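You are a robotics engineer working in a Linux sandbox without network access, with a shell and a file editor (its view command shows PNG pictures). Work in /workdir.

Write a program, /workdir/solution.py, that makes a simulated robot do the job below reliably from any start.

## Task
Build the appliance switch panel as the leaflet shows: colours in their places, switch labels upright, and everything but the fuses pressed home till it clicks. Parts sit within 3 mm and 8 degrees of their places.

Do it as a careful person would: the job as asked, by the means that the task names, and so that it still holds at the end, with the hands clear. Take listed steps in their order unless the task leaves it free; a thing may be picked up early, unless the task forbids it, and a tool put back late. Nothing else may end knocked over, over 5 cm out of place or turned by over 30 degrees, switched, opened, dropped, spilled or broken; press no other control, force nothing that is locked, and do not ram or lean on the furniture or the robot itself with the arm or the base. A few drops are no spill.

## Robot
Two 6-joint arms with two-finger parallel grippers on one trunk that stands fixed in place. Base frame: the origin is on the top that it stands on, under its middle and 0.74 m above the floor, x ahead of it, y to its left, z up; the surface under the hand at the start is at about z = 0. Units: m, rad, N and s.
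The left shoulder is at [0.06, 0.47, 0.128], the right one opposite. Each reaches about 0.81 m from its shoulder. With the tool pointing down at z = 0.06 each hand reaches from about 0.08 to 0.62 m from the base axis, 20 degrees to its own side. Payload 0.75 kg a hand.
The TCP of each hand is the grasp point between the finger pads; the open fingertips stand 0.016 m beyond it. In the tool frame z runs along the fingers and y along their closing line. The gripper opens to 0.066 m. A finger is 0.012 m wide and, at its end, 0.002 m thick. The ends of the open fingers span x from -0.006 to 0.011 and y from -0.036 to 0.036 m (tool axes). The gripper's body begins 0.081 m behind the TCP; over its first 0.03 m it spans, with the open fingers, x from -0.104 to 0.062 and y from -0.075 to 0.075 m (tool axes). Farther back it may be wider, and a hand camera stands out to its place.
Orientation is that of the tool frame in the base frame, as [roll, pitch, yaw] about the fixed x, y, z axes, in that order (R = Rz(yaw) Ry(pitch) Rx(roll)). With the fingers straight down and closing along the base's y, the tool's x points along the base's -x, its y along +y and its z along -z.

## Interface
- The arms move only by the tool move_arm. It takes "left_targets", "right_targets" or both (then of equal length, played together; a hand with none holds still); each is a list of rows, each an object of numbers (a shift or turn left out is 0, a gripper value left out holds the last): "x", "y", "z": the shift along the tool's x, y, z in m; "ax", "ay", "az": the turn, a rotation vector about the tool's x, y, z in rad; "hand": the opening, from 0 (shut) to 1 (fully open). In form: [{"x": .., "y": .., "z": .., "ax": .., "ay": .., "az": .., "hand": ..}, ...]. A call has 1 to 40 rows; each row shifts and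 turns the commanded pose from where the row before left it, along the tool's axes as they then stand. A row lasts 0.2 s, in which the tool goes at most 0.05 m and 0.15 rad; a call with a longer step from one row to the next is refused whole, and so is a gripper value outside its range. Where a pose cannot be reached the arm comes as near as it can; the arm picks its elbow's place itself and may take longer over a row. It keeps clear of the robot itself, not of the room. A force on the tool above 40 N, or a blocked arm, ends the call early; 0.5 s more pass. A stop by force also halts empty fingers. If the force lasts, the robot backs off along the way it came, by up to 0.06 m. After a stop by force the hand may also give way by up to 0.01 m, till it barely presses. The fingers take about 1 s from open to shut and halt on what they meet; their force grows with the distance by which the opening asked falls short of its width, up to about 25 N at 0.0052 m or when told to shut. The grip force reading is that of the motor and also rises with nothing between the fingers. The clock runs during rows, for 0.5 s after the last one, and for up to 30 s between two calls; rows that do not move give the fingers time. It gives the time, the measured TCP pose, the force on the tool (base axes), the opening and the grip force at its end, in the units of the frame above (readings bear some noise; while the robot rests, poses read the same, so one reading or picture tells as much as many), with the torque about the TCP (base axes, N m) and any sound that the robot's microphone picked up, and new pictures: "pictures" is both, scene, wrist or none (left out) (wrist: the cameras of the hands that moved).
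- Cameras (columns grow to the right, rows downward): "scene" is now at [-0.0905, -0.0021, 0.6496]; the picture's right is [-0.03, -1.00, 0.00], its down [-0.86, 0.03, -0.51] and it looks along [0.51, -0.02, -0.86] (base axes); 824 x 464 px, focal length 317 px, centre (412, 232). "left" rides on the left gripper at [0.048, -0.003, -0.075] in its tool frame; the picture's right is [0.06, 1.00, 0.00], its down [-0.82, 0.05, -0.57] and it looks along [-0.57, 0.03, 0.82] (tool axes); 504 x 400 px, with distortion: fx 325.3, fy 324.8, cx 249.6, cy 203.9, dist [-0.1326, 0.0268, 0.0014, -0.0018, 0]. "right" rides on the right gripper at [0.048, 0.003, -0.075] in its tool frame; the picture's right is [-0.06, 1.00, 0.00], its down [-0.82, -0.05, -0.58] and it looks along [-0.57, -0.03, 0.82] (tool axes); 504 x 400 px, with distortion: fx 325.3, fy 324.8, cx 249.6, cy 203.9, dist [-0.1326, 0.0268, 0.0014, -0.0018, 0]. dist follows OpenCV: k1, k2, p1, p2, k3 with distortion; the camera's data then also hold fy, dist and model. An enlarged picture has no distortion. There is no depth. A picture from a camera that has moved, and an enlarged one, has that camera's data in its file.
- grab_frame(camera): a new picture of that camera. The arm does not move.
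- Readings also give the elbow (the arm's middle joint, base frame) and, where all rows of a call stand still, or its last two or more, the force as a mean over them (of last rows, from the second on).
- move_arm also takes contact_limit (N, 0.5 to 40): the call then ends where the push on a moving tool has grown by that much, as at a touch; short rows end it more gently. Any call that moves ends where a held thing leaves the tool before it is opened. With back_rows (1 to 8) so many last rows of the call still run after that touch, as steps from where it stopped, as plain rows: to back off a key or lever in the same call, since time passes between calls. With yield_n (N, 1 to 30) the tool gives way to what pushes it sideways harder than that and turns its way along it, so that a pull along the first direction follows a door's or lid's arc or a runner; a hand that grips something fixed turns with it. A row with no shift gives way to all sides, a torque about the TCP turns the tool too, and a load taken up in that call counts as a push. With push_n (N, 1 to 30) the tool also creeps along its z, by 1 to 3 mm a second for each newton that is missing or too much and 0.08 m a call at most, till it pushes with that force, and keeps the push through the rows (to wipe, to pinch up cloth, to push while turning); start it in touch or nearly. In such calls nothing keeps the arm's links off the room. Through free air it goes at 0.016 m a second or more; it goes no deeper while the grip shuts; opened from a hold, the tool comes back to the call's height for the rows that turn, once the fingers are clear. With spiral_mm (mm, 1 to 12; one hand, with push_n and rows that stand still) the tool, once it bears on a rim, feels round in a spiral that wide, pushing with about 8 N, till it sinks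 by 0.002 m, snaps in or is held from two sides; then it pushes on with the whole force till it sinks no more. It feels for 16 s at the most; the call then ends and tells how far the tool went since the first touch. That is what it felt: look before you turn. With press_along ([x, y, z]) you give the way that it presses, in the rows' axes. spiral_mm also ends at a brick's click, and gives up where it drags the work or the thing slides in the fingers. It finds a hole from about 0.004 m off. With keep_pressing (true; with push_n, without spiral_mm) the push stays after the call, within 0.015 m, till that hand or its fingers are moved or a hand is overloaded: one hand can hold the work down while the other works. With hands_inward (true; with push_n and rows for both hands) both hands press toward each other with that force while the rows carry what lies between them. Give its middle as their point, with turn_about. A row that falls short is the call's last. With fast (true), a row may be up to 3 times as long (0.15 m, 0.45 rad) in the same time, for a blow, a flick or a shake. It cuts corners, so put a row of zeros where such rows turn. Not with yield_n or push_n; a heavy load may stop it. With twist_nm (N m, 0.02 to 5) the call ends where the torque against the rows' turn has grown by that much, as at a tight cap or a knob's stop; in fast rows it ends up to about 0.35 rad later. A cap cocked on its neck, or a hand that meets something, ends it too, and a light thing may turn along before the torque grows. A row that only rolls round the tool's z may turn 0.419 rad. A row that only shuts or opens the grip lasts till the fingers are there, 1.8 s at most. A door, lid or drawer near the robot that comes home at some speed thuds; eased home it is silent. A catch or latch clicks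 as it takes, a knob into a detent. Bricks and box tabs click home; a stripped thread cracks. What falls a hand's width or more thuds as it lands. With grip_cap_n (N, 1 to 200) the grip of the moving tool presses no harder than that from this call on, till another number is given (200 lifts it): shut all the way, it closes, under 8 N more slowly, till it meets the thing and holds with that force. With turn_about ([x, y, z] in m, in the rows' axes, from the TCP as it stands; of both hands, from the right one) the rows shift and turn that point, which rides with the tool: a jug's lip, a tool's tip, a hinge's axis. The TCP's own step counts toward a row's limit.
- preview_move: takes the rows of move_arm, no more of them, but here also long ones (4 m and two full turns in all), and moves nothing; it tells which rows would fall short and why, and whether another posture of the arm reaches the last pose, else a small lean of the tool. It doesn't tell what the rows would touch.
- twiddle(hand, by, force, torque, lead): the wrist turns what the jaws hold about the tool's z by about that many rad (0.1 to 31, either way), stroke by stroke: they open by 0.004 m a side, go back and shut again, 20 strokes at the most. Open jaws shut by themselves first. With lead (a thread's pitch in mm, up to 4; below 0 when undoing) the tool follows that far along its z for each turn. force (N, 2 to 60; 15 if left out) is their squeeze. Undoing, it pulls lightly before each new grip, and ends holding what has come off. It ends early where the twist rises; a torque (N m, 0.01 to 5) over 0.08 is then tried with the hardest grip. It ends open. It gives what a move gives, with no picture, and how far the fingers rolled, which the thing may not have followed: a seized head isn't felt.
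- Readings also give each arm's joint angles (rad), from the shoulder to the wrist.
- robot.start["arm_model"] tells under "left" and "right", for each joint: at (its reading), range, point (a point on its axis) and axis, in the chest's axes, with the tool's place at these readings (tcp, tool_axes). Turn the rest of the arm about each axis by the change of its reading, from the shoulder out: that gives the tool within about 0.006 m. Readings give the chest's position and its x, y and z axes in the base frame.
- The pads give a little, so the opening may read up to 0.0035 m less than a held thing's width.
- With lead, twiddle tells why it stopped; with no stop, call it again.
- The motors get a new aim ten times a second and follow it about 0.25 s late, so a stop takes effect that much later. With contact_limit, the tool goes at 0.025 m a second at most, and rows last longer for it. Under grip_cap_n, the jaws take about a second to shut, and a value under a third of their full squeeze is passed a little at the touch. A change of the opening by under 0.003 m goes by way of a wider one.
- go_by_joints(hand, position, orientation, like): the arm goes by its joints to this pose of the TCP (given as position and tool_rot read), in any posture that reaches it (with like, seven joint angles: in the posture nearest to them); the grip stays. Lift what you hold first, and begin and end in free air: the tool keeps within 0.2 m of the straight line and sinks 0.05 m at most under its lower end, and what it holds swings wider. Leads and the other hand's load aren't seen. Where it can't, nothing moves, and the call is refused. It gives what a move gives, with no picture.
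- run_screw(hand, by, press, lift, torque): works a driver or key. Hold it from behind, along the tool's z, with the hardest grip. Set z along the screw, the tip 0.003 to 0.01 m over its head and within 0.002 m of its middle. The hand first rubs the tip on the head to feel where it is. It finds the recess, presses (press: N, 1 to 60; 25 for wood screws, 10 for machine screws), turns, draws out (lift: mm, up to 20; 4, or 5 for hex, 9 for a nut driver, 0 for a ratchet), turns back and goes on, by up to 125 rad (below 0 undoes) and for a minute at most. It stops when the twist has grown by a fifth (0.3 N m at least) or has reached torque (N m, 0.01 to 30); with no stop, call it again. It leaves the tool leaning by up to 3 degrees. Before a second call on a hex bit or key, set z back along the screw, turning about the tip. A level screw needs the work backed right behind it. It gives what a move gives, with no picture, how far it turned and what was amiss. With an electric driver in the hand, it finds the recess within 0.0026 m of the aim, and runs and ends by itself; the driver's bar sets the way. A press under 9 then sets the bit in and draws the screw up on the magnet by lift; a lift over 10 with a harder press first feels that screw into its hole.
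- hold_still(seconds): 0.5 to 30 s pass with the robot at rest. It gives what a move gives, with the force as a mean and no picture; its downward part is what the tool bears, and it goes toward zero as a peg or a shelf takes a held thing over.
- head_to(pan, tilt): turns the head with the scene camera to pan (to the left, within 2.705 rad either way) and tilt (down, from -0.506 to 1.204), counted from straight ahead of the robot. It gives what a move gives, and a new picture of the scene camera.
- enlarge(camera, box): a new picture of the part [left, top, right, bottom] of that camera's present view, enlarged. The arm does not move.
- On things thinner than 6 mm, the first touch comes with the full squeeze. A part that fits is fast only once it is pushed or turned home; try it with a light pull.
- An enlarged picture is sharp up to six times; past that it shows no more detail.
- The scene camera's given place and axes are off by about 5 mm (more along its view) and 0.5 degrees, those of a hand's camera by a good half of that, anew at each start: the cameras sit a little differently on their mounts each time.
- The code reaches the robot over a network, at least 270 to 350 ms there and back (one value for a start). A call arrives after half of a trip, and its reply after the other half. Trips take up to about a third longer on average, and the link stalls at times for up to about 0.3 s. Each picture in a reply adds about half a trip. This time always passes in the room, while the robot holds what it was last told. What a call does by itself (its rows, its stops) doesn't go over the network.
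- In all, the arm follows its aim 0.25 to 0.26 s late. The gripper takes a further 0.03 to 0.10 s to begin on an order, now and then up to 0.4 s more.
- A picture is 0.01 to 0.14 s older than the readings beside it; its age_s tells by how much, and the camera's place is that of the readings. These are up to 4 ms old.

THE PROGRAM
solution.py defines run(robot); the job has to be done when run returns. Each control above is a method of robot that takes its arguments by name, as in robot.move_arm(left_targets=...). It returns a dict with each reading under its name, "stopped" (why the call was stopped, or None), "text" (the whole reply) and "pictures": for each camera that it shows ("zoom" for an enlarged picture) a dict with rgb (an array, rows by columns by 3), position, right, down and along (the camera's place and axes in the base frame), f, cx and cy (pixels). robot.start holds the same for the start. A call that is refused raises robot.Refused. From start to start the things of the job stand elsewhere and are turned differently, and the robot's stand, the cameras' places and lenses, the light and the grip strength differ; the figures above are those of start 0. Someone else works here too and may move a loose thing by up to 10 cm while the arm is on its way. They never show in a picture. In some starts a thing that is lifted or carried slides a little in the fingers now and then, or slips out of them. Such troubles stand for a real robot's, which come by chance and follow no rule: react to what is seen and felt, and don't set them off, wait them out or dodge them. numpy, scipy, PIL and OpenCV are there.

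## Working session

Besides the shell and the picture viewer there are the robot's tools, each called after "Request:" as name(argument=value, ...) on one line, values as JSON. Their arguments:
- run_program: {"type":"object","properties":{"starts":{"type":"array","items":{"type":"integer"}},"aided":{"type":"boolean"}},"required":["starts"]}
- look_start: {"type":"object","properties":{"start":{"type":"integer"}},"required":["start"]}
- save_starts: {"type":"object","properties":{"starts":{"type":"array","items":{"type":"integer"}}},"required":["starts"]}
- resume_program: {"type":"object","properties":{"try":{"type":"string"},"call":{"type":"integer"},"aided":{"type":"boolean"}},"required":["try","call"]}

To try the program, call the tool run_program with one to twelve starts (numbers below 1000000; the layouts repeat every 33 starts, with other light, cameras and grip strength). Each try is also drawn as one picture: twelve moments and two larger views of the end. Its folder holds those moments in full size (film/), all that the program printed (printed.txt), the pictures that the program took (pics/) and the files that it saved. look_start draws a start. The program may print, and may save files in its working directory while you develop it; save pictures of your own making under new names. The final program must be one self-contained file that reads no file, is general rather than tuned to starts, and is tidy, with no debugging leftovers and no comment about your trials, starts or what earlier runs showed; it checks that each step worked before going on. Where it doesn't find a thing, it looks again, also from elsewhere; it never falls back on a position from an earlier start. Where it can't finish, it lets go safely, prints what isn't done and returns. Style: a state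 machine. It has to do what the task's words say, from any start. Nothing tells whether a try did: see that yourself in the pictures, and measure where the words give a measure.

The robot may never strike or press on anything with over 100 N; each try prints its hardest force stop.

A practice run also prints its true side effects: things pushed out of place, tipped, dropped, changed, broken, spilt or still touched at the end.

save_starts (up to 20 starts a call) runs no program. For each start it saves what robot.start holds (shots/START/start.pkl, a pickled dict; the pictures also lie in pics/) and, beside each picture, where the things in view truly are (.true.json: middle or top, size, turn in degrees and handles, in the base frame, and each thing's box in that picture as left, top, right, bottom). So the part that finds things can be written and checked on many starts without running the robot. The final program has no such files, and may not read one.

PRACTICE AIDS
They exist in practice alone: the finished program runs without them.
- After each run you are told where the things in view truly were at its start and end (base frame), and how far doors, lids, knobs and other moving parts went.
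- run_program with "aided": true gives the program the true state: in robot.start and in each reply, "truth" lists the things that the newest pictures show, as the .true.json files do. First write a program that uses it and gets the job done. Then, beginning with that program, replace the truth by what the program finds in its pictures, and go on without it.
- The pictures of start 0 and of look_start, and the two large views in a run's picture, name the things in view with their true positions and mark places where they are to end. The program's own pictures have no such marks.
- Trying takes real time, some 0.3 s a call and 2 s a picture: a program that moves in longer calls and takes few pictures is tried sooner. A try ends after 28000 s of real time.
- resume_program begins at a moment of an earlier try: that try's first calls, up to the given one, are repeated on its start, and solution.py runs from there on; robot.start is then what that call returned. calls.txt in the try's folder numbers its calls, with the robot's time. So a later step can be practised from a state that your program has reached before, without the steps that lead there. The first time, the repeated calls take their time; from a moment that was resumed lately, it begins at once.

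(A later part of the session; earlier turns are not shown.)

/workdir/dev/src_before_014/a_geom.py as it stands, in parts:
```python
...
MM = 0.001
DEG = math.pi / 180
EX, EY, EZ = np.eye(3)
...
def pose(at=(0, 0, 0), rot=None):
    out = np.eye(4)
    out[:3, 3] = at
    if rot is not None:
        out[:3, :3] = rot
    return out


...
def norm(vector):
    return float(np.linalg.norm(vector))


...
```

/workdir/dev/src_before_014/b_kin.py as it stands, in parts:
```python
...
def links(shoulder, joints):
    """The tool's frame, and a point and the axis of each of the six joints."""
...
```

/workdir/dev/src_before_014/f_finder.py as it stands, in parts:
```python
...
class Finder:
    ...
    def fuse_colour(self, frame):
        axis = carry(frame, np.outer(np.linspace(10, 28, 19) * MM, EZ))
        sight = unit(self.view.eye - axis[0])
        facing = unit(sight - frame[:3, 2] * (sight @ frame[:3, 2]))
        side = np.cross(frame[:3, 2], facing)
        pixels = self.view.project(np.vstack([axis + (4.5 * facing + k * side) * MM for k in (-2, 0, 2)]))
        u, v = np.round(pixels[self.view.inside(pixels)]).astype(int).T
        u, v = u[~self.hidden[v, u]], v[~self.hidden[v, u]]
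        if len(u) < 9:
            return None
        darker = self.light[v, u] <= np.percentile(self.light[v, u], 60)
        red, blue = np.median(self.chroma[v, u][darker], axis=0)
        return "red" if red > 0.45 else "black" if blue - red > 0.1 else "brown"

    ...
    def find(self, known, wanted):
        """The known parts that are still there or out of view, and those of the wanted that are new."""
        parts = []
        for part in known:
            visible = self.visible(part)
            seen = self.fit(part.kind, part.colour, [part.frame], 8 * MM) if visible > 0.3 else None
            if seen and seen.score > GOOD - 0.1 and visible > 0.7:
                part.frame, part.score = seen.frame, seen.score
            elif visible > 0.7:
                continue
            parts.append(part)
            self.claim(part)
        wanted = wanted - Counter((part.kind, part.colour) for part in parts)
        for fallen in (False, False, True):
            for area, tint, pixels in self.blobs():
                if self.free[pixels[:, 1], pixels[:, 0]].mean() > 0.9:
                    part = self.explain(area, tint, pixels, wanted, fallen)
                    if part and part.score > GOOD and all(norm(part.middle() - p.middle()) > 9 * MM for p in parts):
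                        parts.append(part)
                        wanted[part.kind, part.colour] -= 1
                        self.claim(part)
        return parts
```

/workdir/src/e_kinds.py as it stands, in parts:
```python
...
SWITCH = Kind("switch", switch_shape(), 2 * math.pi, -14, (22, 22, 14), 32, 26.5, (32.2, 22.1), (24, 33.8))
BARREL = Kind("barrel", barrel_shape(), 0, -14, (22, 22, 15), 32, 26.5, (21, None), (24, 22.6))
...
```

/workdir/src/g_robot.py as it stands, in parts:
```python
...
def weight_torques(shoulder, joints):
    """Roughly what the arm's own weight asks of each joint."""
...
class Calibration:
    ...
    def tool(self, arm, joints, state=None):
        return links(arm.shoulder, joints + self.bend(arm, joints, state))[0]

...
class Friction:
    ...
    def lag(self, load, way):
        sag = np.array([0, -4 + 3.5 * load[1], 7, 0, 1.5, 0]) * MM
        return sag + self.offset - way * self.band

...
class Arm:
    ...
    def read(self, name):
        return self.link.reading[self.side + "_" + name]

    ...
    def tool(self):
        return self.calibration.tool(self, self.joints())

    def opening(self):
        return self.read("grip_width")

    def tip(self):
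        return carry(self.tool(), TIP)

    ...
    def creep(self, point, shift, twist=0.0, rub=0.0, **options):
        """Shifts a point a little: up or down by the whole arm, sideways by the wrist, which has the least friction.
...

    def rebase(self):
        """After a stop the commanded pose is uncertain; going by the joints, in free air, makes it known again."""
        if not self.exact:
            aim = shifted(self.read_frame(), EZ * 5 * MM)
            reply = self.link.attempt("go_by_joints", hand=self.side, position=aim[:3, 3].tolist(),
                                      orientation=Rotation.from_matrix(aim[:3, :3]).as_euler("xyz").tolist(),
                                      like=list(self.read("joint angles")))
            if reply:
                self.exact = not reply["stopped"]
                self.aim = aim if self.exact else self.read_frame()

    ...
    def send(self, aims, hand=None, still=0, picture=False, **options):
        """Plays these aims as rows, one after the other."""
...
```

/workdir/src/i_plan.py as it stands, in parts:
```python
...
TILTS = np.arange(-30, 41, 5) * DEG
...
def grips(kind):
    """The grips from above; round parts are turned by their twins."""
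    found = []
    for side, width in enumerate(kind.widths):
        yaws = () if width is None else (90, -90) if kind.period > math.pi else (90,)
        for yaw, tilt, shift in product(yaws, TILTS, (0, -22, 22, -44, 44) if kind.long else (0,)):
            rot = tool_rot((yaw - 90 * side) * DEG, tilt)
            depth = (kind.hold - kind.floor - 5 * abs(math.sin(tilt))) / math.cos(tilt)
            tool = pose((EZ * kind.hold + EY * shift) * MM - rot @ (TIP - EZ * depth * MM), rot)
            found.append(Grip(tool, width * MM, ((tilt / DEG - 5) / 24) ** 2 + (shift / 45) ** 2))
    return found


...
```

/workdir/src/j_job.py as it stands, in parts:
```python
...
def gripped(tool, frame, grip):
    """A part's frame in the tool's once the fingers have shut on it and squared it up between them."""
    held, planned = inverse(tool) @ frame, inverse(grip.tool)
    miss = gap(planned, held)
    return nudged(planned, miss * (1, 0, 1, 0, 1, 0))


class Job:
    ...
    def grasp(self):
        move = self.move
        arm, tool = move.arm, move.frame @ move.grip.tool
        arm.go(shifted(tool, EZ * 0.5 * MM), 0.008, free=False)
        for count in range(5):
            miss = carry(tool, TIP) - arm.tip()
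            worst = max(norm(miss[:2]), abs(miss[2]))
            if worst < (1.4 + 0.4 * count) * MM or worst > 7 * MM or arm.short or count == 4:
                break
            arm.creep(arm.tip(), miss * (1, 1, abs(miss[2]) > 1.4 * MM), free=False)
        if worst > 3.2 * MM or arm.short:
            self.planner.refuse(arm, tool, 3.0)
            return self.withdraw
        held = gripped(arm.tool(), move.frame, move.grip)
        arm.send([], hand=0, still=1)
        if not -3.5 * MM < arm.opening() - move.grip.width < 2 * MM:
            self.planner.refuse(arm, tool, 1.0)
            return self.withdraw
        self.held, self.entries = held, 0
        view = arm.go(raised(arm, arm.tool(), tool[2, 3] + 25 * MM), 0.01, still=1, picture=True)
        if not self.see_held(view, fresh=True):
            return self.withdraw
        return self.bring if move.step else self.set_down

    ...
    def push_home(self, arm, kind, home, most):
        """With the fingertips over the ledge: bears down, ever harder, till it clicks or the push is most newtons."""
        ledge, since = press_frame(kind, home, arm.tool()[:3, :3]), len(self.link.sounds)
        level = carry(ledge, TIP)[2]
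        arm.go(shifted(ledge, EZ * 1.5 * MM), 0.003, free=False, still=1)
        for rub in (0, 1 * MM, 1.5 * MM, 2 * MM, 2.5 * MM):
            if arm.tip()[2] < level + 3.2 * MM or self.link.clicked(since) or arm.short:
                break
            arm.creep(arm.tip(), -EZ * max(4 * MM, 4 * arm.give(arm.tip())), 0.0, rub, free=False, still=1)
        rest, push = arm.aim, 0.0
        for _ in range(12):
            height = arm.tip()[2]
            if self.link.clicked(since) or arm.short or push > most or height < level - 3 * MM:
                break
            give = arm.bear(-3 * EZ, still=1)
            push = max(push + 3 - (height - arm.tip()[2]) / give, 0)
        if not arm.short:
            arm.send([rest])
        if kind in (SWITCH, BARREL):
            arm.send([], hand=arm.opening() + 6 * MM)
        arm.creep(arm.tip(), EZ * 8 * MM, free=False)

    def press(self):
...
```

```bash
cd /workdir; cat src/c_vision.py
```

```text
# ---------------------------------------------------------------- edge models

class Shape:
    """A rigid thing as edges that a camera can see and convex solids that hide edges. Built in mm."""

    def __init__(self, spacing):
        self.spacing = spacing
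        self.rows = np.zeros((0, 16))
        self.walls = []
        self.solids = []
        self.corners = []

    def _add(self, points, along, face_a, face_b, bright, weight):
        n = len(points)
        parts = [np.broadcast_to(p, (n, 3)) for p in (np.asarray(points) * MM, along, face_a, face_b, bright)]
        self.rows = np.vstack([self.rows, np.column_stack(parts + [np.full(n, weight)])])

    def line(self, a, b, face_a, face_b, bright=(0, 0, 0), weight=1.0, count=None):
        """A straight edge between two faces; bright points to its brighter side where that is known."""
        a, b = np.array(a, float), np.array(b, float)
        n = count or max(2, round(norm(b - a) / self.spacing))
        share = (np.arange(n) + 1.0) / (n + 1)
        self._add(a + share[:, None] * (b - a), unit(b - a), face_a, face_b, bright, weight)

    def rect(self, centre, size, faces=((0, 1), (0, 1)), bright=0, weight=1.0, rot=None):
        """A level rectangle between two faces, each given by the outward and upward part of its normal."""
        rot = np.eye(3) if rot is None else rot
        half = np.array([size[0], size[1], 0.0]) / 2
        for out, side in ((EX, EY), (-EX, EY), (EY, EX), (-EY, EX)):
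            self.line(centre + rot @ ((out - side) * half), centre + rot @ ((out + side) * half),
                      *(rot @ (out * a + EZ * b) for a, b in faces), rot @ out * bright, weight)

    def ring(self, centre, diameter, faces=((0, 1), (0, 1)), bright=0, weight=1.0):
        n = max(12, round(math.pi * diameter / self.spacing))
        angle = (np.arange(n) + 0.5) * 2 * math.pi / n
        out = np.column_stack([np.cos(angle), np.sin(angle), np.zeros(n)])
        self._add(centre + out * diameter / 2, np.cross(EZ, out), *(out * a + EZ * b for a, b in faces),
                  out * bright, weight)

    def posts(self, size, low, high, weight=1.0, bevel=0.0):
        """The four upright edges of a box, each split in two by a bevel."""
        for sx, sy in product((-1, 1), repeat=2):
            x, y, slant = sx * size[0] / 2, sy * size[1] / 2, unit(np.array([sx, sy, 0.0]))
            edges = [(x, y - sy * bevel, EX * sx, slant), (x - sx * bevel, y, slant, EY * sy)]
            for x, y, face_a, face_b in edges if bevel else [(x, y, EX * sx, EY * sy)]:
                self.line((x, y, low), (x, y, high), face_a, face_b, weight=weight)

    def wall(self, diameter, low, high, weight=1.0, at=(0, 0)):
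        """The wall of an upright cylinder, whose outline depends on the viewpoint."""
        n = max(2, round((high - low) / self.spacing))
        heights = low + (np.arange(n) + 1.0) / (n + 1) * (high - low)
        self.walls.append((np.array([at[0], at[1], 0.0]) * MM, diameter / 2 * MM, heights * MM, weight))

    def tier(self, size, low, high, under=0.0, over=0.0, weight=1.0, at=(0, 0)):
        """A drum (size is its diameter) or a box with bevels at its foot and top; None leaves that end bare."""
        rim = self.ring if np.isscalar(size) else self.rect
        size, slant, levels = np.array(size, float), math.sqrt(0.5), []
        for z, bevel, up in ((low, under, -1), (high, over, 1)):
            if bevel:
                rim((*at, z), size - 2 * bevel, ((0, up), (slant, slant * up)), weight=weight)
                rim((*at, z - up * bevel), size, ((1, 0), (slant, slant * up)), weight=weight)
            elif bevel is not None:
                rim((*at, z), size, ((0, up), (1, 0)), weight=weight)
            levels += [(z, size - 2 * (bevel or 0)), (z - up * (bevel or 0), size)]
        if size.ndim:
            self.posts(size, levels[1][0], levels[3][0], weight, min(over or under or 0, 0.5))
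            outline = np.array(list(product((-0.5, 0.5), repeat=2)))
        else:
            self.wall(size, levels[1][0], levels[3][0], weight, at)
            outline = np.array([(math.cos(a), math.sin(a)) for a in np.arange(16) * math.pi / 8]) / 2
        self.solid([(*(point + at), z) for z, width in levels for point in outline * width])

    def solid(self, points):
        points = np.asarray(points, float) * MM
        self.solids.append(np.unique(ConvexHull(points).equations.round(7), axis=0))
        self.corners.append(points)

    def box(self, size, low, high, at=(0, 0)):
        self.solid([(at[0] + sx * size[0] / 2, at[1] + sy * size[1] / 2, z)
                    for sx, sy, z in product((-1, 1), (-1, 1), (low, high))])

    def join(self, other, frame):
        """Takes in another upright shape at this frame."""
        rows = other.rows.copy()
        rows[:, :15] = (rows[:, :15].reshape(-1, 3) @ frame[:3, :3].T).reshape(-1, 15)
        rows[:, :3] += frame[:3, 3]
        self.rows = np.vstack([self.rows, rows])
        self.walls += [(carry(frame, at), *rest) for at, *rest in other.walls]
        self.solids += [planes @ inverse(frame) for planes in other.solids]
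        self.corners += [carry(frame, points) for points in other.corners]
        return self

    def edges(self, eye):
        """Rows of point, direction, two faces, bright side and weight that face the eye."""
        sight = unit(eye - self.rows[:, :3])
        facing = np.sort([(sight * self.rows[:, 6:9]).sum(1), (sight * self.rows[:, 9:12]).sum(1)], axis=0)
        alike = (self.rows[:, 6:9] * self.rows[:, 9:12]).sum(1)
        rows = self.rows.copy()
        rows[(facing[0] > 0.1) & (alike > 0.5) & (alike < 0.9), 15] *= 0.25
        found = [rows[facing[1] > np.where(alike > 0.9, 0.12, 0.0)]]
        for at, radius, heights, weight in self.walls:
            away = norm((eye - at)[:2])
            if away < 1.2 * radius:
                continue
            for sign in (-1, 1):
                angle = math.atan2(*(eye - at)[1::-1]) + sign * math.acos(radius / away)
                rows = np.zeros((len(heights), 16))
                rows[:, :3] = at + radius * np.array([math.cos(angle), math.sin(angle), 0]) + heights[:, None] * EZ
                rows[:, 3:6], rows[:, 15] = EZ, weight
                found.append(rows)
        return np.vstack(found)

    def hides(self, eye, points, margin):
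        """Which of the points lie behind the solids, grown by margin, as seen from the eye."""
        hidden = np.zeros(len(points), bool)
        rays = points - eye
        ways = unit(rays)
        for planes, corners in zip(self.solids, self.corners):
            middle = corners.mean(0)
            radius = np.linalg.norm(corners - middle, axis=1).max() + 2 * abs(margin)
            near = ~hidden & ((ways @ (middle - eye)) ** 2 > norm(middle - eye) ** 2 - radius ** 2)
            rate = rays[near] @ planes[:, :3].T
            rate[np.abs(rate) < 1e-12] = 1e-12
            reach = -(planes[:, :3] @ eye + planes[:, 3] - margin) / rate
            enter = np.where(rate < 0, reach, 0).max(1)
            hidden[near] = enter < np.minimum(np.where(rate > 0, reach, 9).min(1), 1)
        return hidden

    def distance(self, points, limit):
        """How far each point lies outside the solids, up to limit; too little near their edges, never too much."""
        out = np.full(len(points), limit)
        every = np.vstack(self.corners)
        close = np.flatnonzero(((points > every.min(0) - limit) & (points < every.max(0) + limit)).all(1))
        for planes, corners in zip(self.solids, self.corners) if len(close) else ():
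            near = close[((points[close] > corners.min(0) - limit) & (points[close] < corners.max(0) + limit)).all(1)]
            out[near] = np.minimum(out[near], (points[near] @ planes[:, :3].T + planes[:, 3]).max(1))
        return out


class View:
    """A picture with its lens and the frame of its camera (x right, y down, z ahead)."""

    def __init__(self, picture, frame):
        self.rgb = np.ascontiguousarray(picture["rgb"])
        self.soft = cv2.GaussianBlur(self.rgb.astype(np.float32), (0, 0), 0.7)
        self.focal = np.array([picture["f"], picture.get("fy", picture["f"])], float)
        self.centre = np.array([picture["cx"], picture["cy"]], float) - 0.5
        self.dist = np.array(picture["dist"], float) if picture.get("dist") is not None else np.zeros(5)
        self.size = np.array(self.rgb.shape[1::-1])
        self.frame = frame
        self._maps = None

    @property
    def eye(self):
        return self.frame[:3, 3]

    def crop(self, pixel, radius):
        """The part of this view round a pixel, and where its corner lies."""
        left, top = np.clip(np.round(pixel - radius), 0, self.size - 8).astype(int)
        right, bottom = np.clip(np.round(pixel + radius), (left + 8, top + 8), self.size).astype(int)
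        part = copy.copy(self)
        part.rgb, part.soft = self.rgb[top:bottom, left:right], self.soft[top:bottom, left:right]
        part.centre, part.size, part._maps = self.centre - (left, top), np.array([right - left, bottom - top]), None
        return part, np.s_[top:bottom, left:right]

    def scale(self, point):
        """Pixels to the metre at a point."""
        return self.focal[0] / max((point - self.eye) @ self.frame[:3, 2], 0.02)

    def outline(self, things, grow=0):
        """A mask of the pixels that these pairs of shape and frame cover, grown by so many pixels."""
        mask = np.zeros(self.size[::-1], np.uint8)
        for shape, frame in things:
            for corners in shape.corners:
                points = carry(frame, corners)
                depth = (points - self.eye) @ self.frame[:3, 2]
                if depth.max() > 0.02 and depth.min() < 0.02:
                    front, back = points[depth >= 0.02, None], points[depth < 0.02]
                    share = (depth[depth >= 0.02, None] - 0.02) / (depth[depth >= 0.02, None] - depth[depth < 0.02])
                    points = np.vstack([front[:, 0], (front + share[..., None] * (back - front)).reshape(-1, 3)])
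                if depth.max() > 0.02:
                    hull = cv2.convexHull(np.round(self.project(points) * 8).astype(np.int32))
                    cv2.fillConvexPoly(mask, hull, 1, shift=3)
        return grown(mask, grow)

    def project(self, points):
        local = (np.atleast_2d(points) - self.eye) @ self.frame[:3, :3]
        x, y = np.clip(local[:, :2] / np.maximum(local[:, 2:], 1e-4), -4, 4).T
        k1, k2, p1, p2, _ = self.dist
        r2 = x * x + y * y
        radial = 1 + k1 * r2 + k2 * r2 * r2
        bent = np.column_stack([x * radial + 2 * p1 * x * y + p2 * (r2 + 2 * x * x),
                                y * radial + p1 * (r2 + 2 * y * y) + 2 * p2 * x * y])
        return bent * self.focal + self.centre

    def rays(self, pixels):
        plain = (np.atleast_2d(pixels) - self.centre) / self.focal
        plain = cv2.undistortPoints(plain[:, None, :].astype(np.float64), np.eye(3), self.dist)[:, 0]
        return unit(np.column_stack([plain, np.ones(len(plain))])) @ self.frame[:3, :3].T

    def on_level(self, pixels, height):
        rays = self.rays(pixels)
        return self.eye + rays * (height - self.eye[2]) / np.minimum(rays[:, 2:], -1e-3)

    def inside(self, pixels, border=3):
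        return ((pixels > border) & (pixels < self.size - 1 - border)).all(-1)

    def colours(self, pixels):
        pixels = np.asarray(pixels, np.float32)
        grid = pixels.reshape(len(pixels), -1, 2)
        out = cv2.remap(self.soft, grid[..., 0], grid[..., 1], cv2.INTER_LINEAR, borderMode=cv2.BORDER_REPLICATE)
        return out.reshape(pixels.shape[:-1] + (3,))

    def edge_maps(self):
        """How edge-like each pixel is across twelve directions: brightening, then either way."""
        if self._maps is None:
            gx, gy = (cv2.Sobel(self.soft, -1, *d, ksize=3, scale=1 / 8) for d in ((1, 0), (0, 1)))
            floor = edge_floor(self.soft.mean(2))
            total = np.sqrt((gx * gx + gy * gy).mean(2)) + 1e-3
            rising, falling, either = [], [], []
            for angle in np.arange(12) * math.pi / 12:
                slope = gx * math.cos(angle) + gy * math.sin(angle)
                size = np.sqrt((slope * slope).mean(2))
                like = (size / total) ** 8 * size ** 2 / (size ** 2 + 2 * floor ** 2)
                up = slope.sum(2) > 0
                for maps, layer in ((rising, like * up), (falling, like * ~up), (either, like)):
                    maps.append(cv2.GaussianBlur(layer.astype(np.float32), (0, 0), 1.6))
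            self._maps = np.array(rising + falling + either)
        return self._maps


def grown(mask, pixels):
    disc = cv2.getStructuringElement(cv2.MORPH_ELLIPSE, (2 * round(abs(pixels)) + 1,) * 2)
    return (cv2.dilate if pixels > 0 else cv2.erode)(mask.astype(np.uint8), disc).astype(bool)


def edge_floor(brightness):
    return 1.0 + 0.016 * brightness


class Trace:
    """The edge points of a shape that one view should show, and where the picture has edges near them."""

    def __init__(self, view, shape, frame, blockers=()):
        eye = carry(inverse(frame), view.eye)
        rows = shape.edges(eye)
        rows = rows[~shape.hides(eye, rows[:, :3], -0.25 * MM)]
        points = carry(frame, rows[:, :3])
        keep = view.inside(view.project(points)) & ((points - view.eye) @ view.frame[:3, 2] > 0.02)
        for other, place, margin in blockers:
            back = inverse(place)
            keep[keep] = ~other.hides(carry(back, view.eye), carry(back, points[keep]), margin)
        self.view, self.rows = view, rows[keep]
        self.place(frame)

    def place(self, frame):
        view, rot = self.view, frame[:3, :3]
        self.points = carry(frame, self.rows[:, :3])
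        self.pixels = view.project(self.points)
        run = view.project(self.points + self.rows[:, 3:6] @ rot.T * 1e-4) - self.pixels
        self.along = unit(run)
        self.across = self.along[:, ::-1] * (1, -1)
        side = view.project(self.points + self.rows[:, 12:15] @ rot.T * 1e-4) - self.pixels
        self.sign = np.sign((side * self.across).sum(1).round(9))
        self.weight = self.rows[:, 15]

    def measure(self, reach):
        """Offset to the likeliest edge within reach pixels of each point, and how clear that edge is."""
        steps = np.arange(-math.ceil(reach) - 2, math.ceil(reach) + 2.1, 0.5)
        line = self.pixels[:, None] + steps[None, :, None] * self.across[:, None]
        profile = sum(self.view.colours(line + k * self.along[:, None]) for k in (-1.5, 0, 1.5)) / 3
        slope = profile[:, 2:] - profile[:, :-2]
        size = np.sqrt((slope * slope).mean(2))
        floor = edge_floor(profile[:, 1:-1].mean(2))
        left, mid, right = size[:, :-2], size[:, 1:-1], size[:, 2:]
        offset = steps[2:-2] + 0.25 * (left - right) / np.minimum(left - 2 * mid + right, -1e-6)
        clear = mid ** 2 / (mid ** 2 + 2 * floor[:, 1:-1] ** 2) * (mid >= left) * (mid > right)
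        clear *= self.sign[:, None] * slope[:, 1:-1].sum(2) >= 0
        merit = clear * (mid + 1e-6) ** 0.3 * np.exp(-(steps[2:-2] / reach) ** 2) * (np.abs(offset) < reach + 0.5)
        best = (np.arange(len(merit)), merit.argmax(1))
        found = merit[best] > 0
        return offset[best] * found, clear[best] * found

    def slopes(self, pivot):
        """Pixels across each edge for a shift of the shape and a turn about the pivot."""
        view = self.view
        local = (self.points - view.eye) @ view.frame[:3, :3]
        side = self.across * view.focal / local[:, 2:]
        shift = np.column_stack([side, -(side * local[:, :2]).sum(1) / local[:, 2]]) @ view.frame[:3, :3].T
        return np.hstack([shift, np.cross(self.points - pivot, shift)])


class Fit:
    """A fitted frame, the share of its expected edges that were found and what they tell about it."""

    def __init__(self, frame, share=0.0, count=0, told=None):
        self.frame, self.share, self.count = frame, share, count
        self.told = np.zeros((6, 6)) if told is None else told


def belief(shift, angle, axes=None):
    """The information matrix of a guess that is good to these spreads along and about the axes."""
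    axes = np.kron(np.eye(2), np.eye(3) if axes is None else axes)
    spread = np.r_[np.broadcast_to(shift, 3), np.broadcast_to(angle, 3)]
    return axes @ np.diag(spread ** -2.0) @ axes.T


def refine(views, shape, frame, trust, guess=None, blockers=(), reaches=(5, 3, 2, 1.5)):
    """Moves the frame till the shape's edges lie on those of the views; trust ties it to the guess."""
    guess = frame if guess is None else guess
    fit = Fit(frame)
    for reach in reaches:
        traces = [t for t in (Trace(v, shape, frame, blockers) for v in views) if len(t.rows)]
        if not traces:
            return Fit(frame)
        for _ in range(3):
            slopes = np.vstack([t.slopes(frame[:3, 3]) for t in traces])
            offset, clear = np.hstack([t.measure(reach) for t in traces])
            weight = np.hstack([t.weight for t in traces])
            step, pull = np.zeros(6), trust @ gap(frame, guess)
            for _ in range(4):
                miss = offset - slopes @ step
                scale = 0.3 * reach
                vote = weight * clear / (1 + (miss / scale) ** 2) ** 1.5 / (3 * scale) ** 2
                told = (slopes.T * vote) @ slopes
                step = np.linalg.solve(told + trust, (slopes.T * vote) @ offset + pull)
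            frame = nudged(frame, step)
            for trace in traces:
                trace.place(frame)
        hit = np.minimum(1.5 * clear, 1) * np.exp(-(miss / 1.2) ** 2)
        fit = Fit(frame, float(hit @ weight / weight.sum()), len(weight), told)
    return fit


def slide(view, shape, frame, blockers, reach):
    """The best score of the shape's edges when slid up to reach pixels, and the frame swung there."""
    trace = Trace(view, shape, frame, blockers)
    if len(trace.rows) < 12:
        return 0.0, frame
    pick = np.linspace(0, len(trace.rows) - 1, min(len(trace.rows), 260)).astype(int)
    sign = trace.sign[pick]
    across = trace.across[pick] * np.where(sign < 0, -1, 1)[:, None]
    layer = np.round(np.arctan2(across[:, 1], across[:, 0]) * 12 / math.pi).astype(int) % 24
    layer = np.where(sign == 0, 24 + layer % 12, layer)
    maps, reach = view.edge_maps(), int(reach)
    score = np.zeros((2 * reach + 1, 2 * reach + 1), np.float32)
    width, height = view.size
    for (u, v), k, weight in zip(np.round(trace.pixels[pick]).astype(int), layer, trace.weight[pick]):
        u0, v0 = max(u - reach, 0), max(v - reach, 0)
        u1, v1 = min(u + reach + 1, width), min(v + reach + 1, height)
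        score[v0 - v + reach:v1 - v + reach, u0 - u + reach:u1 - u + reach] += weight * maps[k, v0:v1, u0:u1]
    dv, du = np.unravel_index(score.argmax(), score.shape)
    middle = trace.pixels.mean(0)
    before, after = view.rays([middle, middle + (du - reach, dv - reach)])
    swing = pose(view.eye) @ pose(rot=turn(np.cross(before, after))) @ pose(-view.eye)
    return float(score.max() / trace.weight[pick].sum()), swing @ frame


def search(views, shape, guess, trust, reach, blockers=(), rolls=(0,), depths=(0,), starts=None, keep=3):
    """Finds the shape near the guess: slides it over the first view, then refines the best places."""
    view, tried = views[0], []
    for start, roll, depth in product(starts or [guess], rolls, depths):
        sight = unit(start[:3, 3] - view.eye)
        tried.append(slide(view, shape, nudged(start, np.r_[sight * depth, sight * roll]), blockers, reach))
    tried.sort(key=lambda t: -t[0])
    fits = [refine(views, shape, frame, trust, guess, blockers) for _, frame in tried[:keep]]
    return max(fits, key=lambda f: f.share)
```

```bash
cd /workdir; python3 - <<'E'
import re
def sub(f,a,b,c=1):
    s=open(f).read(); assert s.count(a)>=1,(f,a); open(f,'w').write(s.replace(a,b) if c==0 else s.replace(a,b,c))
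f='src/f_finder.py'
sub(f,'np.linspace(10, 28, 19)','np.linspace(10, 27, 18)')
sub(f,'''        if len(u) < 9:
            return None
        darker = self.light[v, u] <= np.percentile(self.light[v, u], 60)
        red, blue = np.median(self.chroma[v, u][darker], axis=0)
        return "red" if red > 0.45 else "black" if blue - red > 0.1 else "brown"''','''        if len(u) < 9 or norm(pixels[17] - pixels[0]) < 7:
            return None
        darker = self.light[v, u] <= np.percentile(self.light[v, u], 60)
        red = np.median(self.chroma[v, u, 0][darker])
        return "red" if red > 0.45 else "brown" if red > 0.12 else "black" if red < 0.07 else None''')
sub(f,'part.frame, part.score = seen.frame, seen.score','part.frame, part.colour = seen.frame, part.colour or seen.colour')
f='src/i_plan.py'
sub(f,'for yaw, tilt, shift in product(yaws, TILTS, (0, -22, 22, -44, 44) if kind.long else (0,)):','for yaw, tilt in product(yaws, TILTS):')
sub(f,'pose((EZ * kind.hold + EY * shift) * MM - rot','pose(EZ * kind.hold * MM - rot')
sub(f,'((tilt / DEG - 5) / 24) ** 2 + (shift / 45) ** 2','((tilt / DEG - 5) / 24) ** 2')
f='src/g_robot.py'
sub(f,'''    def rebase(self):''','''    def settle(self, **options):
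        """Takes the strain off the joints, so that they stay where they are."""
        joints = self.joints()
        aim = joints - self.friction.lag(weight_torques(self.shoulder, joints), 0)
        return self.send([links(self.shoulder, aim)[0]], **options)

    def rebase(self):''')
f='src/j_job.py'
sub(f,'''        held = gripped(arm.tool(), move.frame, move.grip)
        arm.send([], hand=0, still=1)
''','''        arm.settle()
        held = gripped(arm.tool(), move.frame, move.grip)
        arm.send([], hand=0, still=1)
''')
sub(f,'''        if kind in (SWITCH, BARREL):
            arm.send([], hand=arm.opening() + 6 * MM)
        arm.creep(arm.tip(), EZ * 8 * MM, free=False)
''','''        arm.creep(arm.tip(), EZ * 5 * MM, free=False)
        if kind in (SWITCH, BARREL):
            arm.send([], hand=arm.opening() + 4 * MM)
''')
E
grep -n "score" src/*.py | grep -v "^src/c_vision" | cut -c1-150; cat dev/fu2.py | head -40; python3 dev/build.py dev/none.py; (timeout 560 python3 dev/c5.py 0 1 2 3 4 5 6 7 8 9 > /tmp/c5a.txt 2>&1 & timeout 560 python3 dev/c5.py 10 11 12 13 14 15 16 17 18 19 > /tmp/c5b.txt 2>&1; wait; cat /tmp/c5a.txt /tmp/c5b.txt | sed 's/ s0//g' | cut -c1-330)
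```

```text
src/e_kinds.py:82:    score: float = 0.0
src/f_finder.py:62:        """A part for this fit, scored by its edges and by how well its colour fills its outline."""
src/f_finder.py:93:        return max(parts, key=lambda part: part.score)
src/f_finder.py:142:        return max(parts, key=lambda part: part.score, default=None)
src/f_finder.py:150:            if seen and seen.score > GOOD - 0.1 and visible > 0.7:
src/f_finder.py:161:                    if part and part.score > GOOD and all(norm(part.middle() - p.middle()) > 9 * MM for p in parts):
src/j_job.py:124:            if seen.score < GOOD - 0.1 or arm.short:
exec(open('/workdir/dev/vt.py').read())
def feat(F,frame):
    v=F.view; sight=unit(v.eye-frame[:3,3]); facing=unit(sight-frame[:3,2]*(sight@frame[:3,2])); side=np.cross(frame[:3,2],facing)
    axis=carry(frame,np.outer(np.linspace(10,27,18)*MM,EZ))
    px=v.project(np.vstack([axis+(4.5*facing+k*side)*MM for k in(-2,0,2)])); u,w=np.round(px[v.inside(px)]).astype(int).T
    length=norm(px[18]-px[35]); dk=F.light[w,u]<=np.percentile(F.light[w,u],60)
    return length,*np.median(F.chroma[w,u][dk],axis=0),np.median(F.light[w,u][dk])
R=[]
for run in ['014_start0','014_start1','014_start3','014_start10','015_start0','015_start2','011_start0','011_start1']:
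    s=int(run.split('start')[1]); T=[t for t in things(s) if t['name'].endswith(' fuse')]
    for f in loadfits(run):
        if f['fn']=='fit' and len(f['shape'].rows)==len(FUSE.shape.rows) and f['share']>.5 and f['frame'][2,3]<.03:
            t=min(T,key=lambda t:norm(t['centre'][:2]-f['frame'][:2,3]))
            if norm(t['centre'][:2]-f['frame'][:2,3])<.01: R.append((t['name'][:3],'c',s,*feat(Finder(fitview(f),[]),f['frame'])))
    d=rundir(run); ev=[e for e in pickle.load(open(d+'/events.pkl','rb')) if e['what']=='bench'][1]
    F=Finder(pview(d,*ev['view']),[])
    for k,c,fr in ev['known']:
        if k=='fuse':
            t=min(T,key=lambda t:norm(t['centre'][:2]-fr[:2,3]))
            if norm(t['centre'][:2]-fr[:2,3])<.015: R.append((t['name'][:3],'far',s,*feat(F,fr)))
for name in('bla','bro','red'):
    for k in('c','far'):
        print(name,k,' '.join('%d(%.0f|%.2f,%.2f,%.1f)'%r[2:] for r in R if r[:2]==(name,k)).replace('0.','.'))
2144 lines
0 [0.34 0.  ] 4 yok:l t5 s-3 c0.6 | yok:l t15 s-0 c1.1 | swi:l t5 c0.1 | swi:l t10 c0.1 | swi:l t10 c0.5 | bar:l t10 c0.0 | bar:l t20 c0.4 | bar:r t15 c0.2 | cov:r t10 s2 c0.2 | cov:r t15 c0.7 | fus:r t25 c2.2 | fus:r t20 c2.0 | fus:r t15 c1.3 | fus:r t10 c1.0 | cap:l t15 c0.2 | cap:r t20 c0.8
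1 [ 0.34 -0.1 ] 4 yok:r t25 s-2 c1.7 | yok:r t35 s-5 c3.0 | swi:r t10 c0.8 | swi:r t10 c0.1 | swi:r t5 c0.3 | bar:r t30 c1.1 | bar:l t30 c1.6 | bar:l t35 c3.0 | cov:r t5 s3 c0.2 | cov:r t0 s4 c0.4 | fus:r t5 c0.9 | fus:r t-10 c1.4 | fus:r t5 c0.8 | fus:r t5 c0.8 | cap:r t5 c0.1 | cap:r t5 c0.0
2 [0.34 0.06] 4 yok:l t0 s-4 c0.5 | yok:l t5 s-3 c0.6 | swi:l t25 c1.4 | swi:l t5 c0.1 | swi:l t5 c0.1 | bar:l t5 c0.0 | bar:l t5 c0.0 | bar:l t10 c0.1 | cov:r t20 s-1 c0.6 | cov:r t30 s-3 c3.3 | fus:r t35 c3.5 | fus:r t30 c3.0 | fus:l t15 c1.5 | fus:r t15 c1.7 | cap:r t35 c2.2 | cap:r t30 c1.3
3 [ 0.34 -0.1 ] 4 yok:r t30 s-4 c2.2 | yok:r t30 s-4 c2.7 | swi:l t20 c0.7 | swi:l t25 c1.1 | swi:r t25 c1.0 | bar:l t25 c1.2 | bar:l t30 c1.7 | bar:r t5 c0.0 | cov:r t0 s4 c0.3 | cov:r t5 s3 c0.2 | fus:r t5 c0.9 | fus:r t5 c1.3 | fus:r t5 c0.8 | fus:r t5 c0.8 | cap:r t10 c0.0 | cap:r t5 c0.0
4 [ 0.23 -0.05] 6 yok:l t10 s-2 c1.2 | yok:l t15 s-0 c0.9 | swi:r t5 c0.3 | swi:l t5 c0.1 | swi:l t15 c0.2 | bar:l t5 c0.0 | bar:l t10 c0.3 | bar:l t15 c0.5 | cov:r t0 s4 c0.3 | cov:r t5 s3 c0.2 | fus:r t5 c0.8 | fus:r t5 c0.8 | fus:r t5 c0.8 | fus:r t5 c0.8 | cap:r t5 c0.0 | cap:r t5 c0.0
5 [ 0.34 -0.1 ] 4 yok:r t25 s-2 c1.7 | yok:r t35 s-5 c3.0 | swi:l t20 c0.7 | swi:l t25 c1.0 | swi:l t35 c1.8 | bar:r t5 c0.0 | bar:l t30 c1.6 | bar:r t30 c1.1 | cov:r t5 s3 c0.2 | cov:r t-5 s5 c0.5 | fus:r t5 c0.9 | fus:r t5 c0.8 | fus:r t-10 c1.4 | fus:r t5 c0.8 | cap:r t5 c0.1 | cap:r t5 c0.0
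6 [ 0.29 -0.1 ] 4 yok:r t20 s-1 c1.3 | yok:r t30 s-4 c2.1 | swi:r t5 c0.2 | swi:r t5 c0.2 | swi:l t-25 c2.2 | bar:r t5 c0.0 | bar:l t25 c1.0 | bar:l t30 c1.8 | cov:r t0 s4 c0.3 | cov:r t5 s3 c0.2 | fus:r t5 c0.8 | fus:r t5 c0.8 | fus:r t5 c0.9 | fus:r t5 c0.8 | cap:r t5 c0.1 | cap:r t5 c0.0
7 [0.34 0.  ] 4 yok:l t5 s-3 c0.6 | yok:l t15 s-0 c1.1 | swi:l t0 c0.8 | swi:l t5 c0.1 | swi:l t15 c0.5 | bar:l t10 c0.1 | bar:l t-15 c1.0 | bar:l t20 c0.4 | cov:r t5 s3 c0.7 | cov:r t15 c0.5 | fus:r t25 c2.4 | fus:r t20 c1.8 | fus:r t10 c1.4 | fus:r t10 c1.0 | cap:r t25 c1.4 | cap:r t20 c0.7
8 [ 0.34 -0.1 ] 5 yok:r t25 s-2 c1.7 | yok:r t35 s-5 c3.0 | swi:l t15 c1.5 | swi:l t-20 c2.0 | swi:l t5 c3.2>r t5 c0.0 | bar:l t25 c1.1 | bar:r t15 c0.4 | bar:l t35 c2.7 | cov:r t5 s3 c0.2 | cov:r t5 s3 c0.1 | fus:r t10 c1.1 | fus:r t5 c0.8 | fus:r t5 c0.8 | fus:r t0 c1.1 | cap:r t5 c0.1 | cap:r t5 c0.0
9 [ 0.34 -0.05] 4 yok:l t15 s-0 c1.1 | yok:l t25 s2 c2.0 | swi:l t10 c0.2 | swi:l t25 c0.9 | swi:l t20 c0.9 | bar:l t15 c0.3 | bar:l t20 c0.7 | bar:l t25 c1.2 | cov:r t5 s3 c0.2 | cov:r t10 s2 c0.3 | fus:r t15 c1.4 | fus:r t10 c1.0 | fus:r t5 c0.8 | fus:r t5 c0.8 | cap:r t15 c0.3 | cap:r t10 c0.1
10 [ 0.29 -0.15] 5 yok:r t10 s2 c0.6 | yok:r t15 c1.1 | swi:l t25 c1.0 | swi:l t30 c1.9 | swi:l t40 c2.9 | bar:r t30 c1.3 | bar:r t10 c0.0 | bar:l t5 c3.0>r t5 c0.0 | cov:r t-10 s6 c0.7 | cov:r t5 s3 c0.2 | fus:r t5 c0.8 | fus:r t5 c0.9 | fus:r t5 c0.8 | fus:r t5 c0.8 | cap:r t5 c0.2 | cap:r t5 c0.0
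11 [ 0.24 -0.1 ] 5 yok:r t20 s-1 c1.1 | yok:r t25 s-2 c1.5 | swi:l t10 c0.1 | swi:r t5 c0.1 | swi:r t10 c0.1 | bar:l t15 c0.3 | bar:l t20 c0.7 | bar:l t30 c1.5 | cov:r t5 s3 c0.2 | cov:r t5 s3 c0.2 | fus:r t5 c0.8 | fus:r t5 c0.8 | fus:r t5 c0.8 | fus:r t5 c0.8 | cap:r t0 c0.1 | cap:r t0 c0.1
12 [0.34 0.  ] 4 yok:l t5 s-3 c0.6 | yok:l t15 s-0 c1.1 | swi:l t10 c0.2 | swi:l t5 c0.3 | swi:l t10 c0.2 | bar:l t10 c0.0 | bar:l t15 c0.2 | bar:l t20 c0.6 | cov:r t5 s3 c0.3 | cov:r t20 s-1 c1.0 | fus:r t25 c2.2 | fus:l t20 c2.0 | fus:r t15 c1.3 | fus:r t10 c1.0 | cap:r t25 c2.3 | cap:r t20 c0.5
13 [0.24 0.  ] 8 yok:l t0 s-4 c0.5 | yok:l t5 s-3 c0.5 | swi:l t-5 c1.1 | swi:r t5 c0.1 | swi:l t5 c0.4 | bar:l t5 c0.0 | bar:l t5 c0.0 | bar:l t15 c0.6 | cov:r t15 c0.9 | cov:r t5 s3 c0.1 | fus:l t5 c1.0 | fus:r t10 c1.0 | fus:r t5 c0.8 | fus:r t5 c0.8 | cap:r t15 c0.3 | cap:r t10 c0.1
14 [0.34 0.  ] 4 yok:l t5 s-3 c0.6 | yok:l t15 s-0 c1.1 | swi:l t5 c0.4 | swi:l t5 c0.2 | swi:l t10 c0.4 | bar:l t10 c0.0 | bar:l t15 c0.2 | bar:l t20 c0.4 | cov:r t10 s2 c0.3 | cov:r t15 c0.6 | fus:r t25 c2.2 | fus:l t15 c1.3 | fus:r t15 c1.3 | fus:r t10 c1.0 | cap:r t-25 c2.1 | cap:r t20 c0.5
15 [ 0.29 -0.05] 5 yok:l t10 s-2 c0.8 | yok:l t20 s1 c1.3 | swi:l t5 c0.4 | swi:r t5 c0.4 | swi:l t15 c0.6 | bar:l t10 c0.1 | bar:l t15 c0.5 | bar:l t25 c0.7 | cov:r t5 s3 c0.1 | cov:r t5 s3 c0.2 | fus:r t10 c1.0 | fus:r t5 c0.8 | fus:r t5 c0.8 | fus:r t15 c1.3 | cap:r t10 c0.1 | cap:r t5 c0.1
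16 [ 0.34 -0.1 ] 4 yok:r t25 s-2 c1.7 | yok:r t35 s-5 c3.0 | swi:l t-15 c1.3 | swi:r t5 c0.3 | swi:r t5 c0.8 | bar:l t25 c0.9 | bar:l t30 c1.9 | bar:l t35 c2.6 | cov:r t5 s3 c0.3 | cov:r t5 s3 c0.1 | fus:r t5 c0.9 | fus:r t5 c0.8 | fus:r t5 c0.8 | fus:r t5 c0.8 | cap:r t10 c0.0 | cap:r t5 c0.0
17 [0.34 0.  ] 3 yok:l t5 s-3 c0.6 | yok:l t15 s-0 c1.1 | swi:l t0 c0.4 | swi:l t5 c0.0 | swi:l t10 c0.5 | bar:l t10 c0.0 | bar:l t20 c0.4 | bar:l t20 c0.7 | cov:l t10 s2 c0.2 | cov:l t40 s-6 c3.4 | fus:r t25 c2.2 | fus:r t20 c1.8 | fus:r t15 c1.3 | fus:r t10 c1.0 | cap:r t25 c1.2 | cap:r t20 c0.6
18 [0.34 0.  ] 5 yok:l t5 s-3 c0.6 | yok:l t15 s-0 c1.1 | swi:l t5 c0.0 | swi:l t-5 c0.6 | swi:l t10 c0.3 | bar:l t10 c0.0 | bar:l t15 c0.2 | bar:l t20 c0.4 | cov:r t10 s2 c0.2 | cov:r t-15 s7 c1.2 | fus:r t25 c2.2 | fus:r t20 c1.8 | fus:r t15 c1.3 | fus:r t20 c2.0 | cap:r t25 c0.9 | cap:r t20 c0.5
19 [ 0.34 -0.1 ] 3 yok:r t25 s-2 c1.7 | yok:r t35 s-5 c3.0 | swi:r t5 c0.8 | swi:r t15 c0.7 | swi:l t-30 c2.8 | bar:l t25 c0.9 | bar:l t30 c1.6 | bar:r t30 c1.4 | cov:r t5 s3 c0.2 | cov:r t5 s3 c0.1 | fus:r t5 c0.9 | fus:r t5 c0.8 | fus:r t5 c0.8 | fus:r t5 c0.9 | cap:r t10 c0.0 | cap:r t-20 c1.3
```

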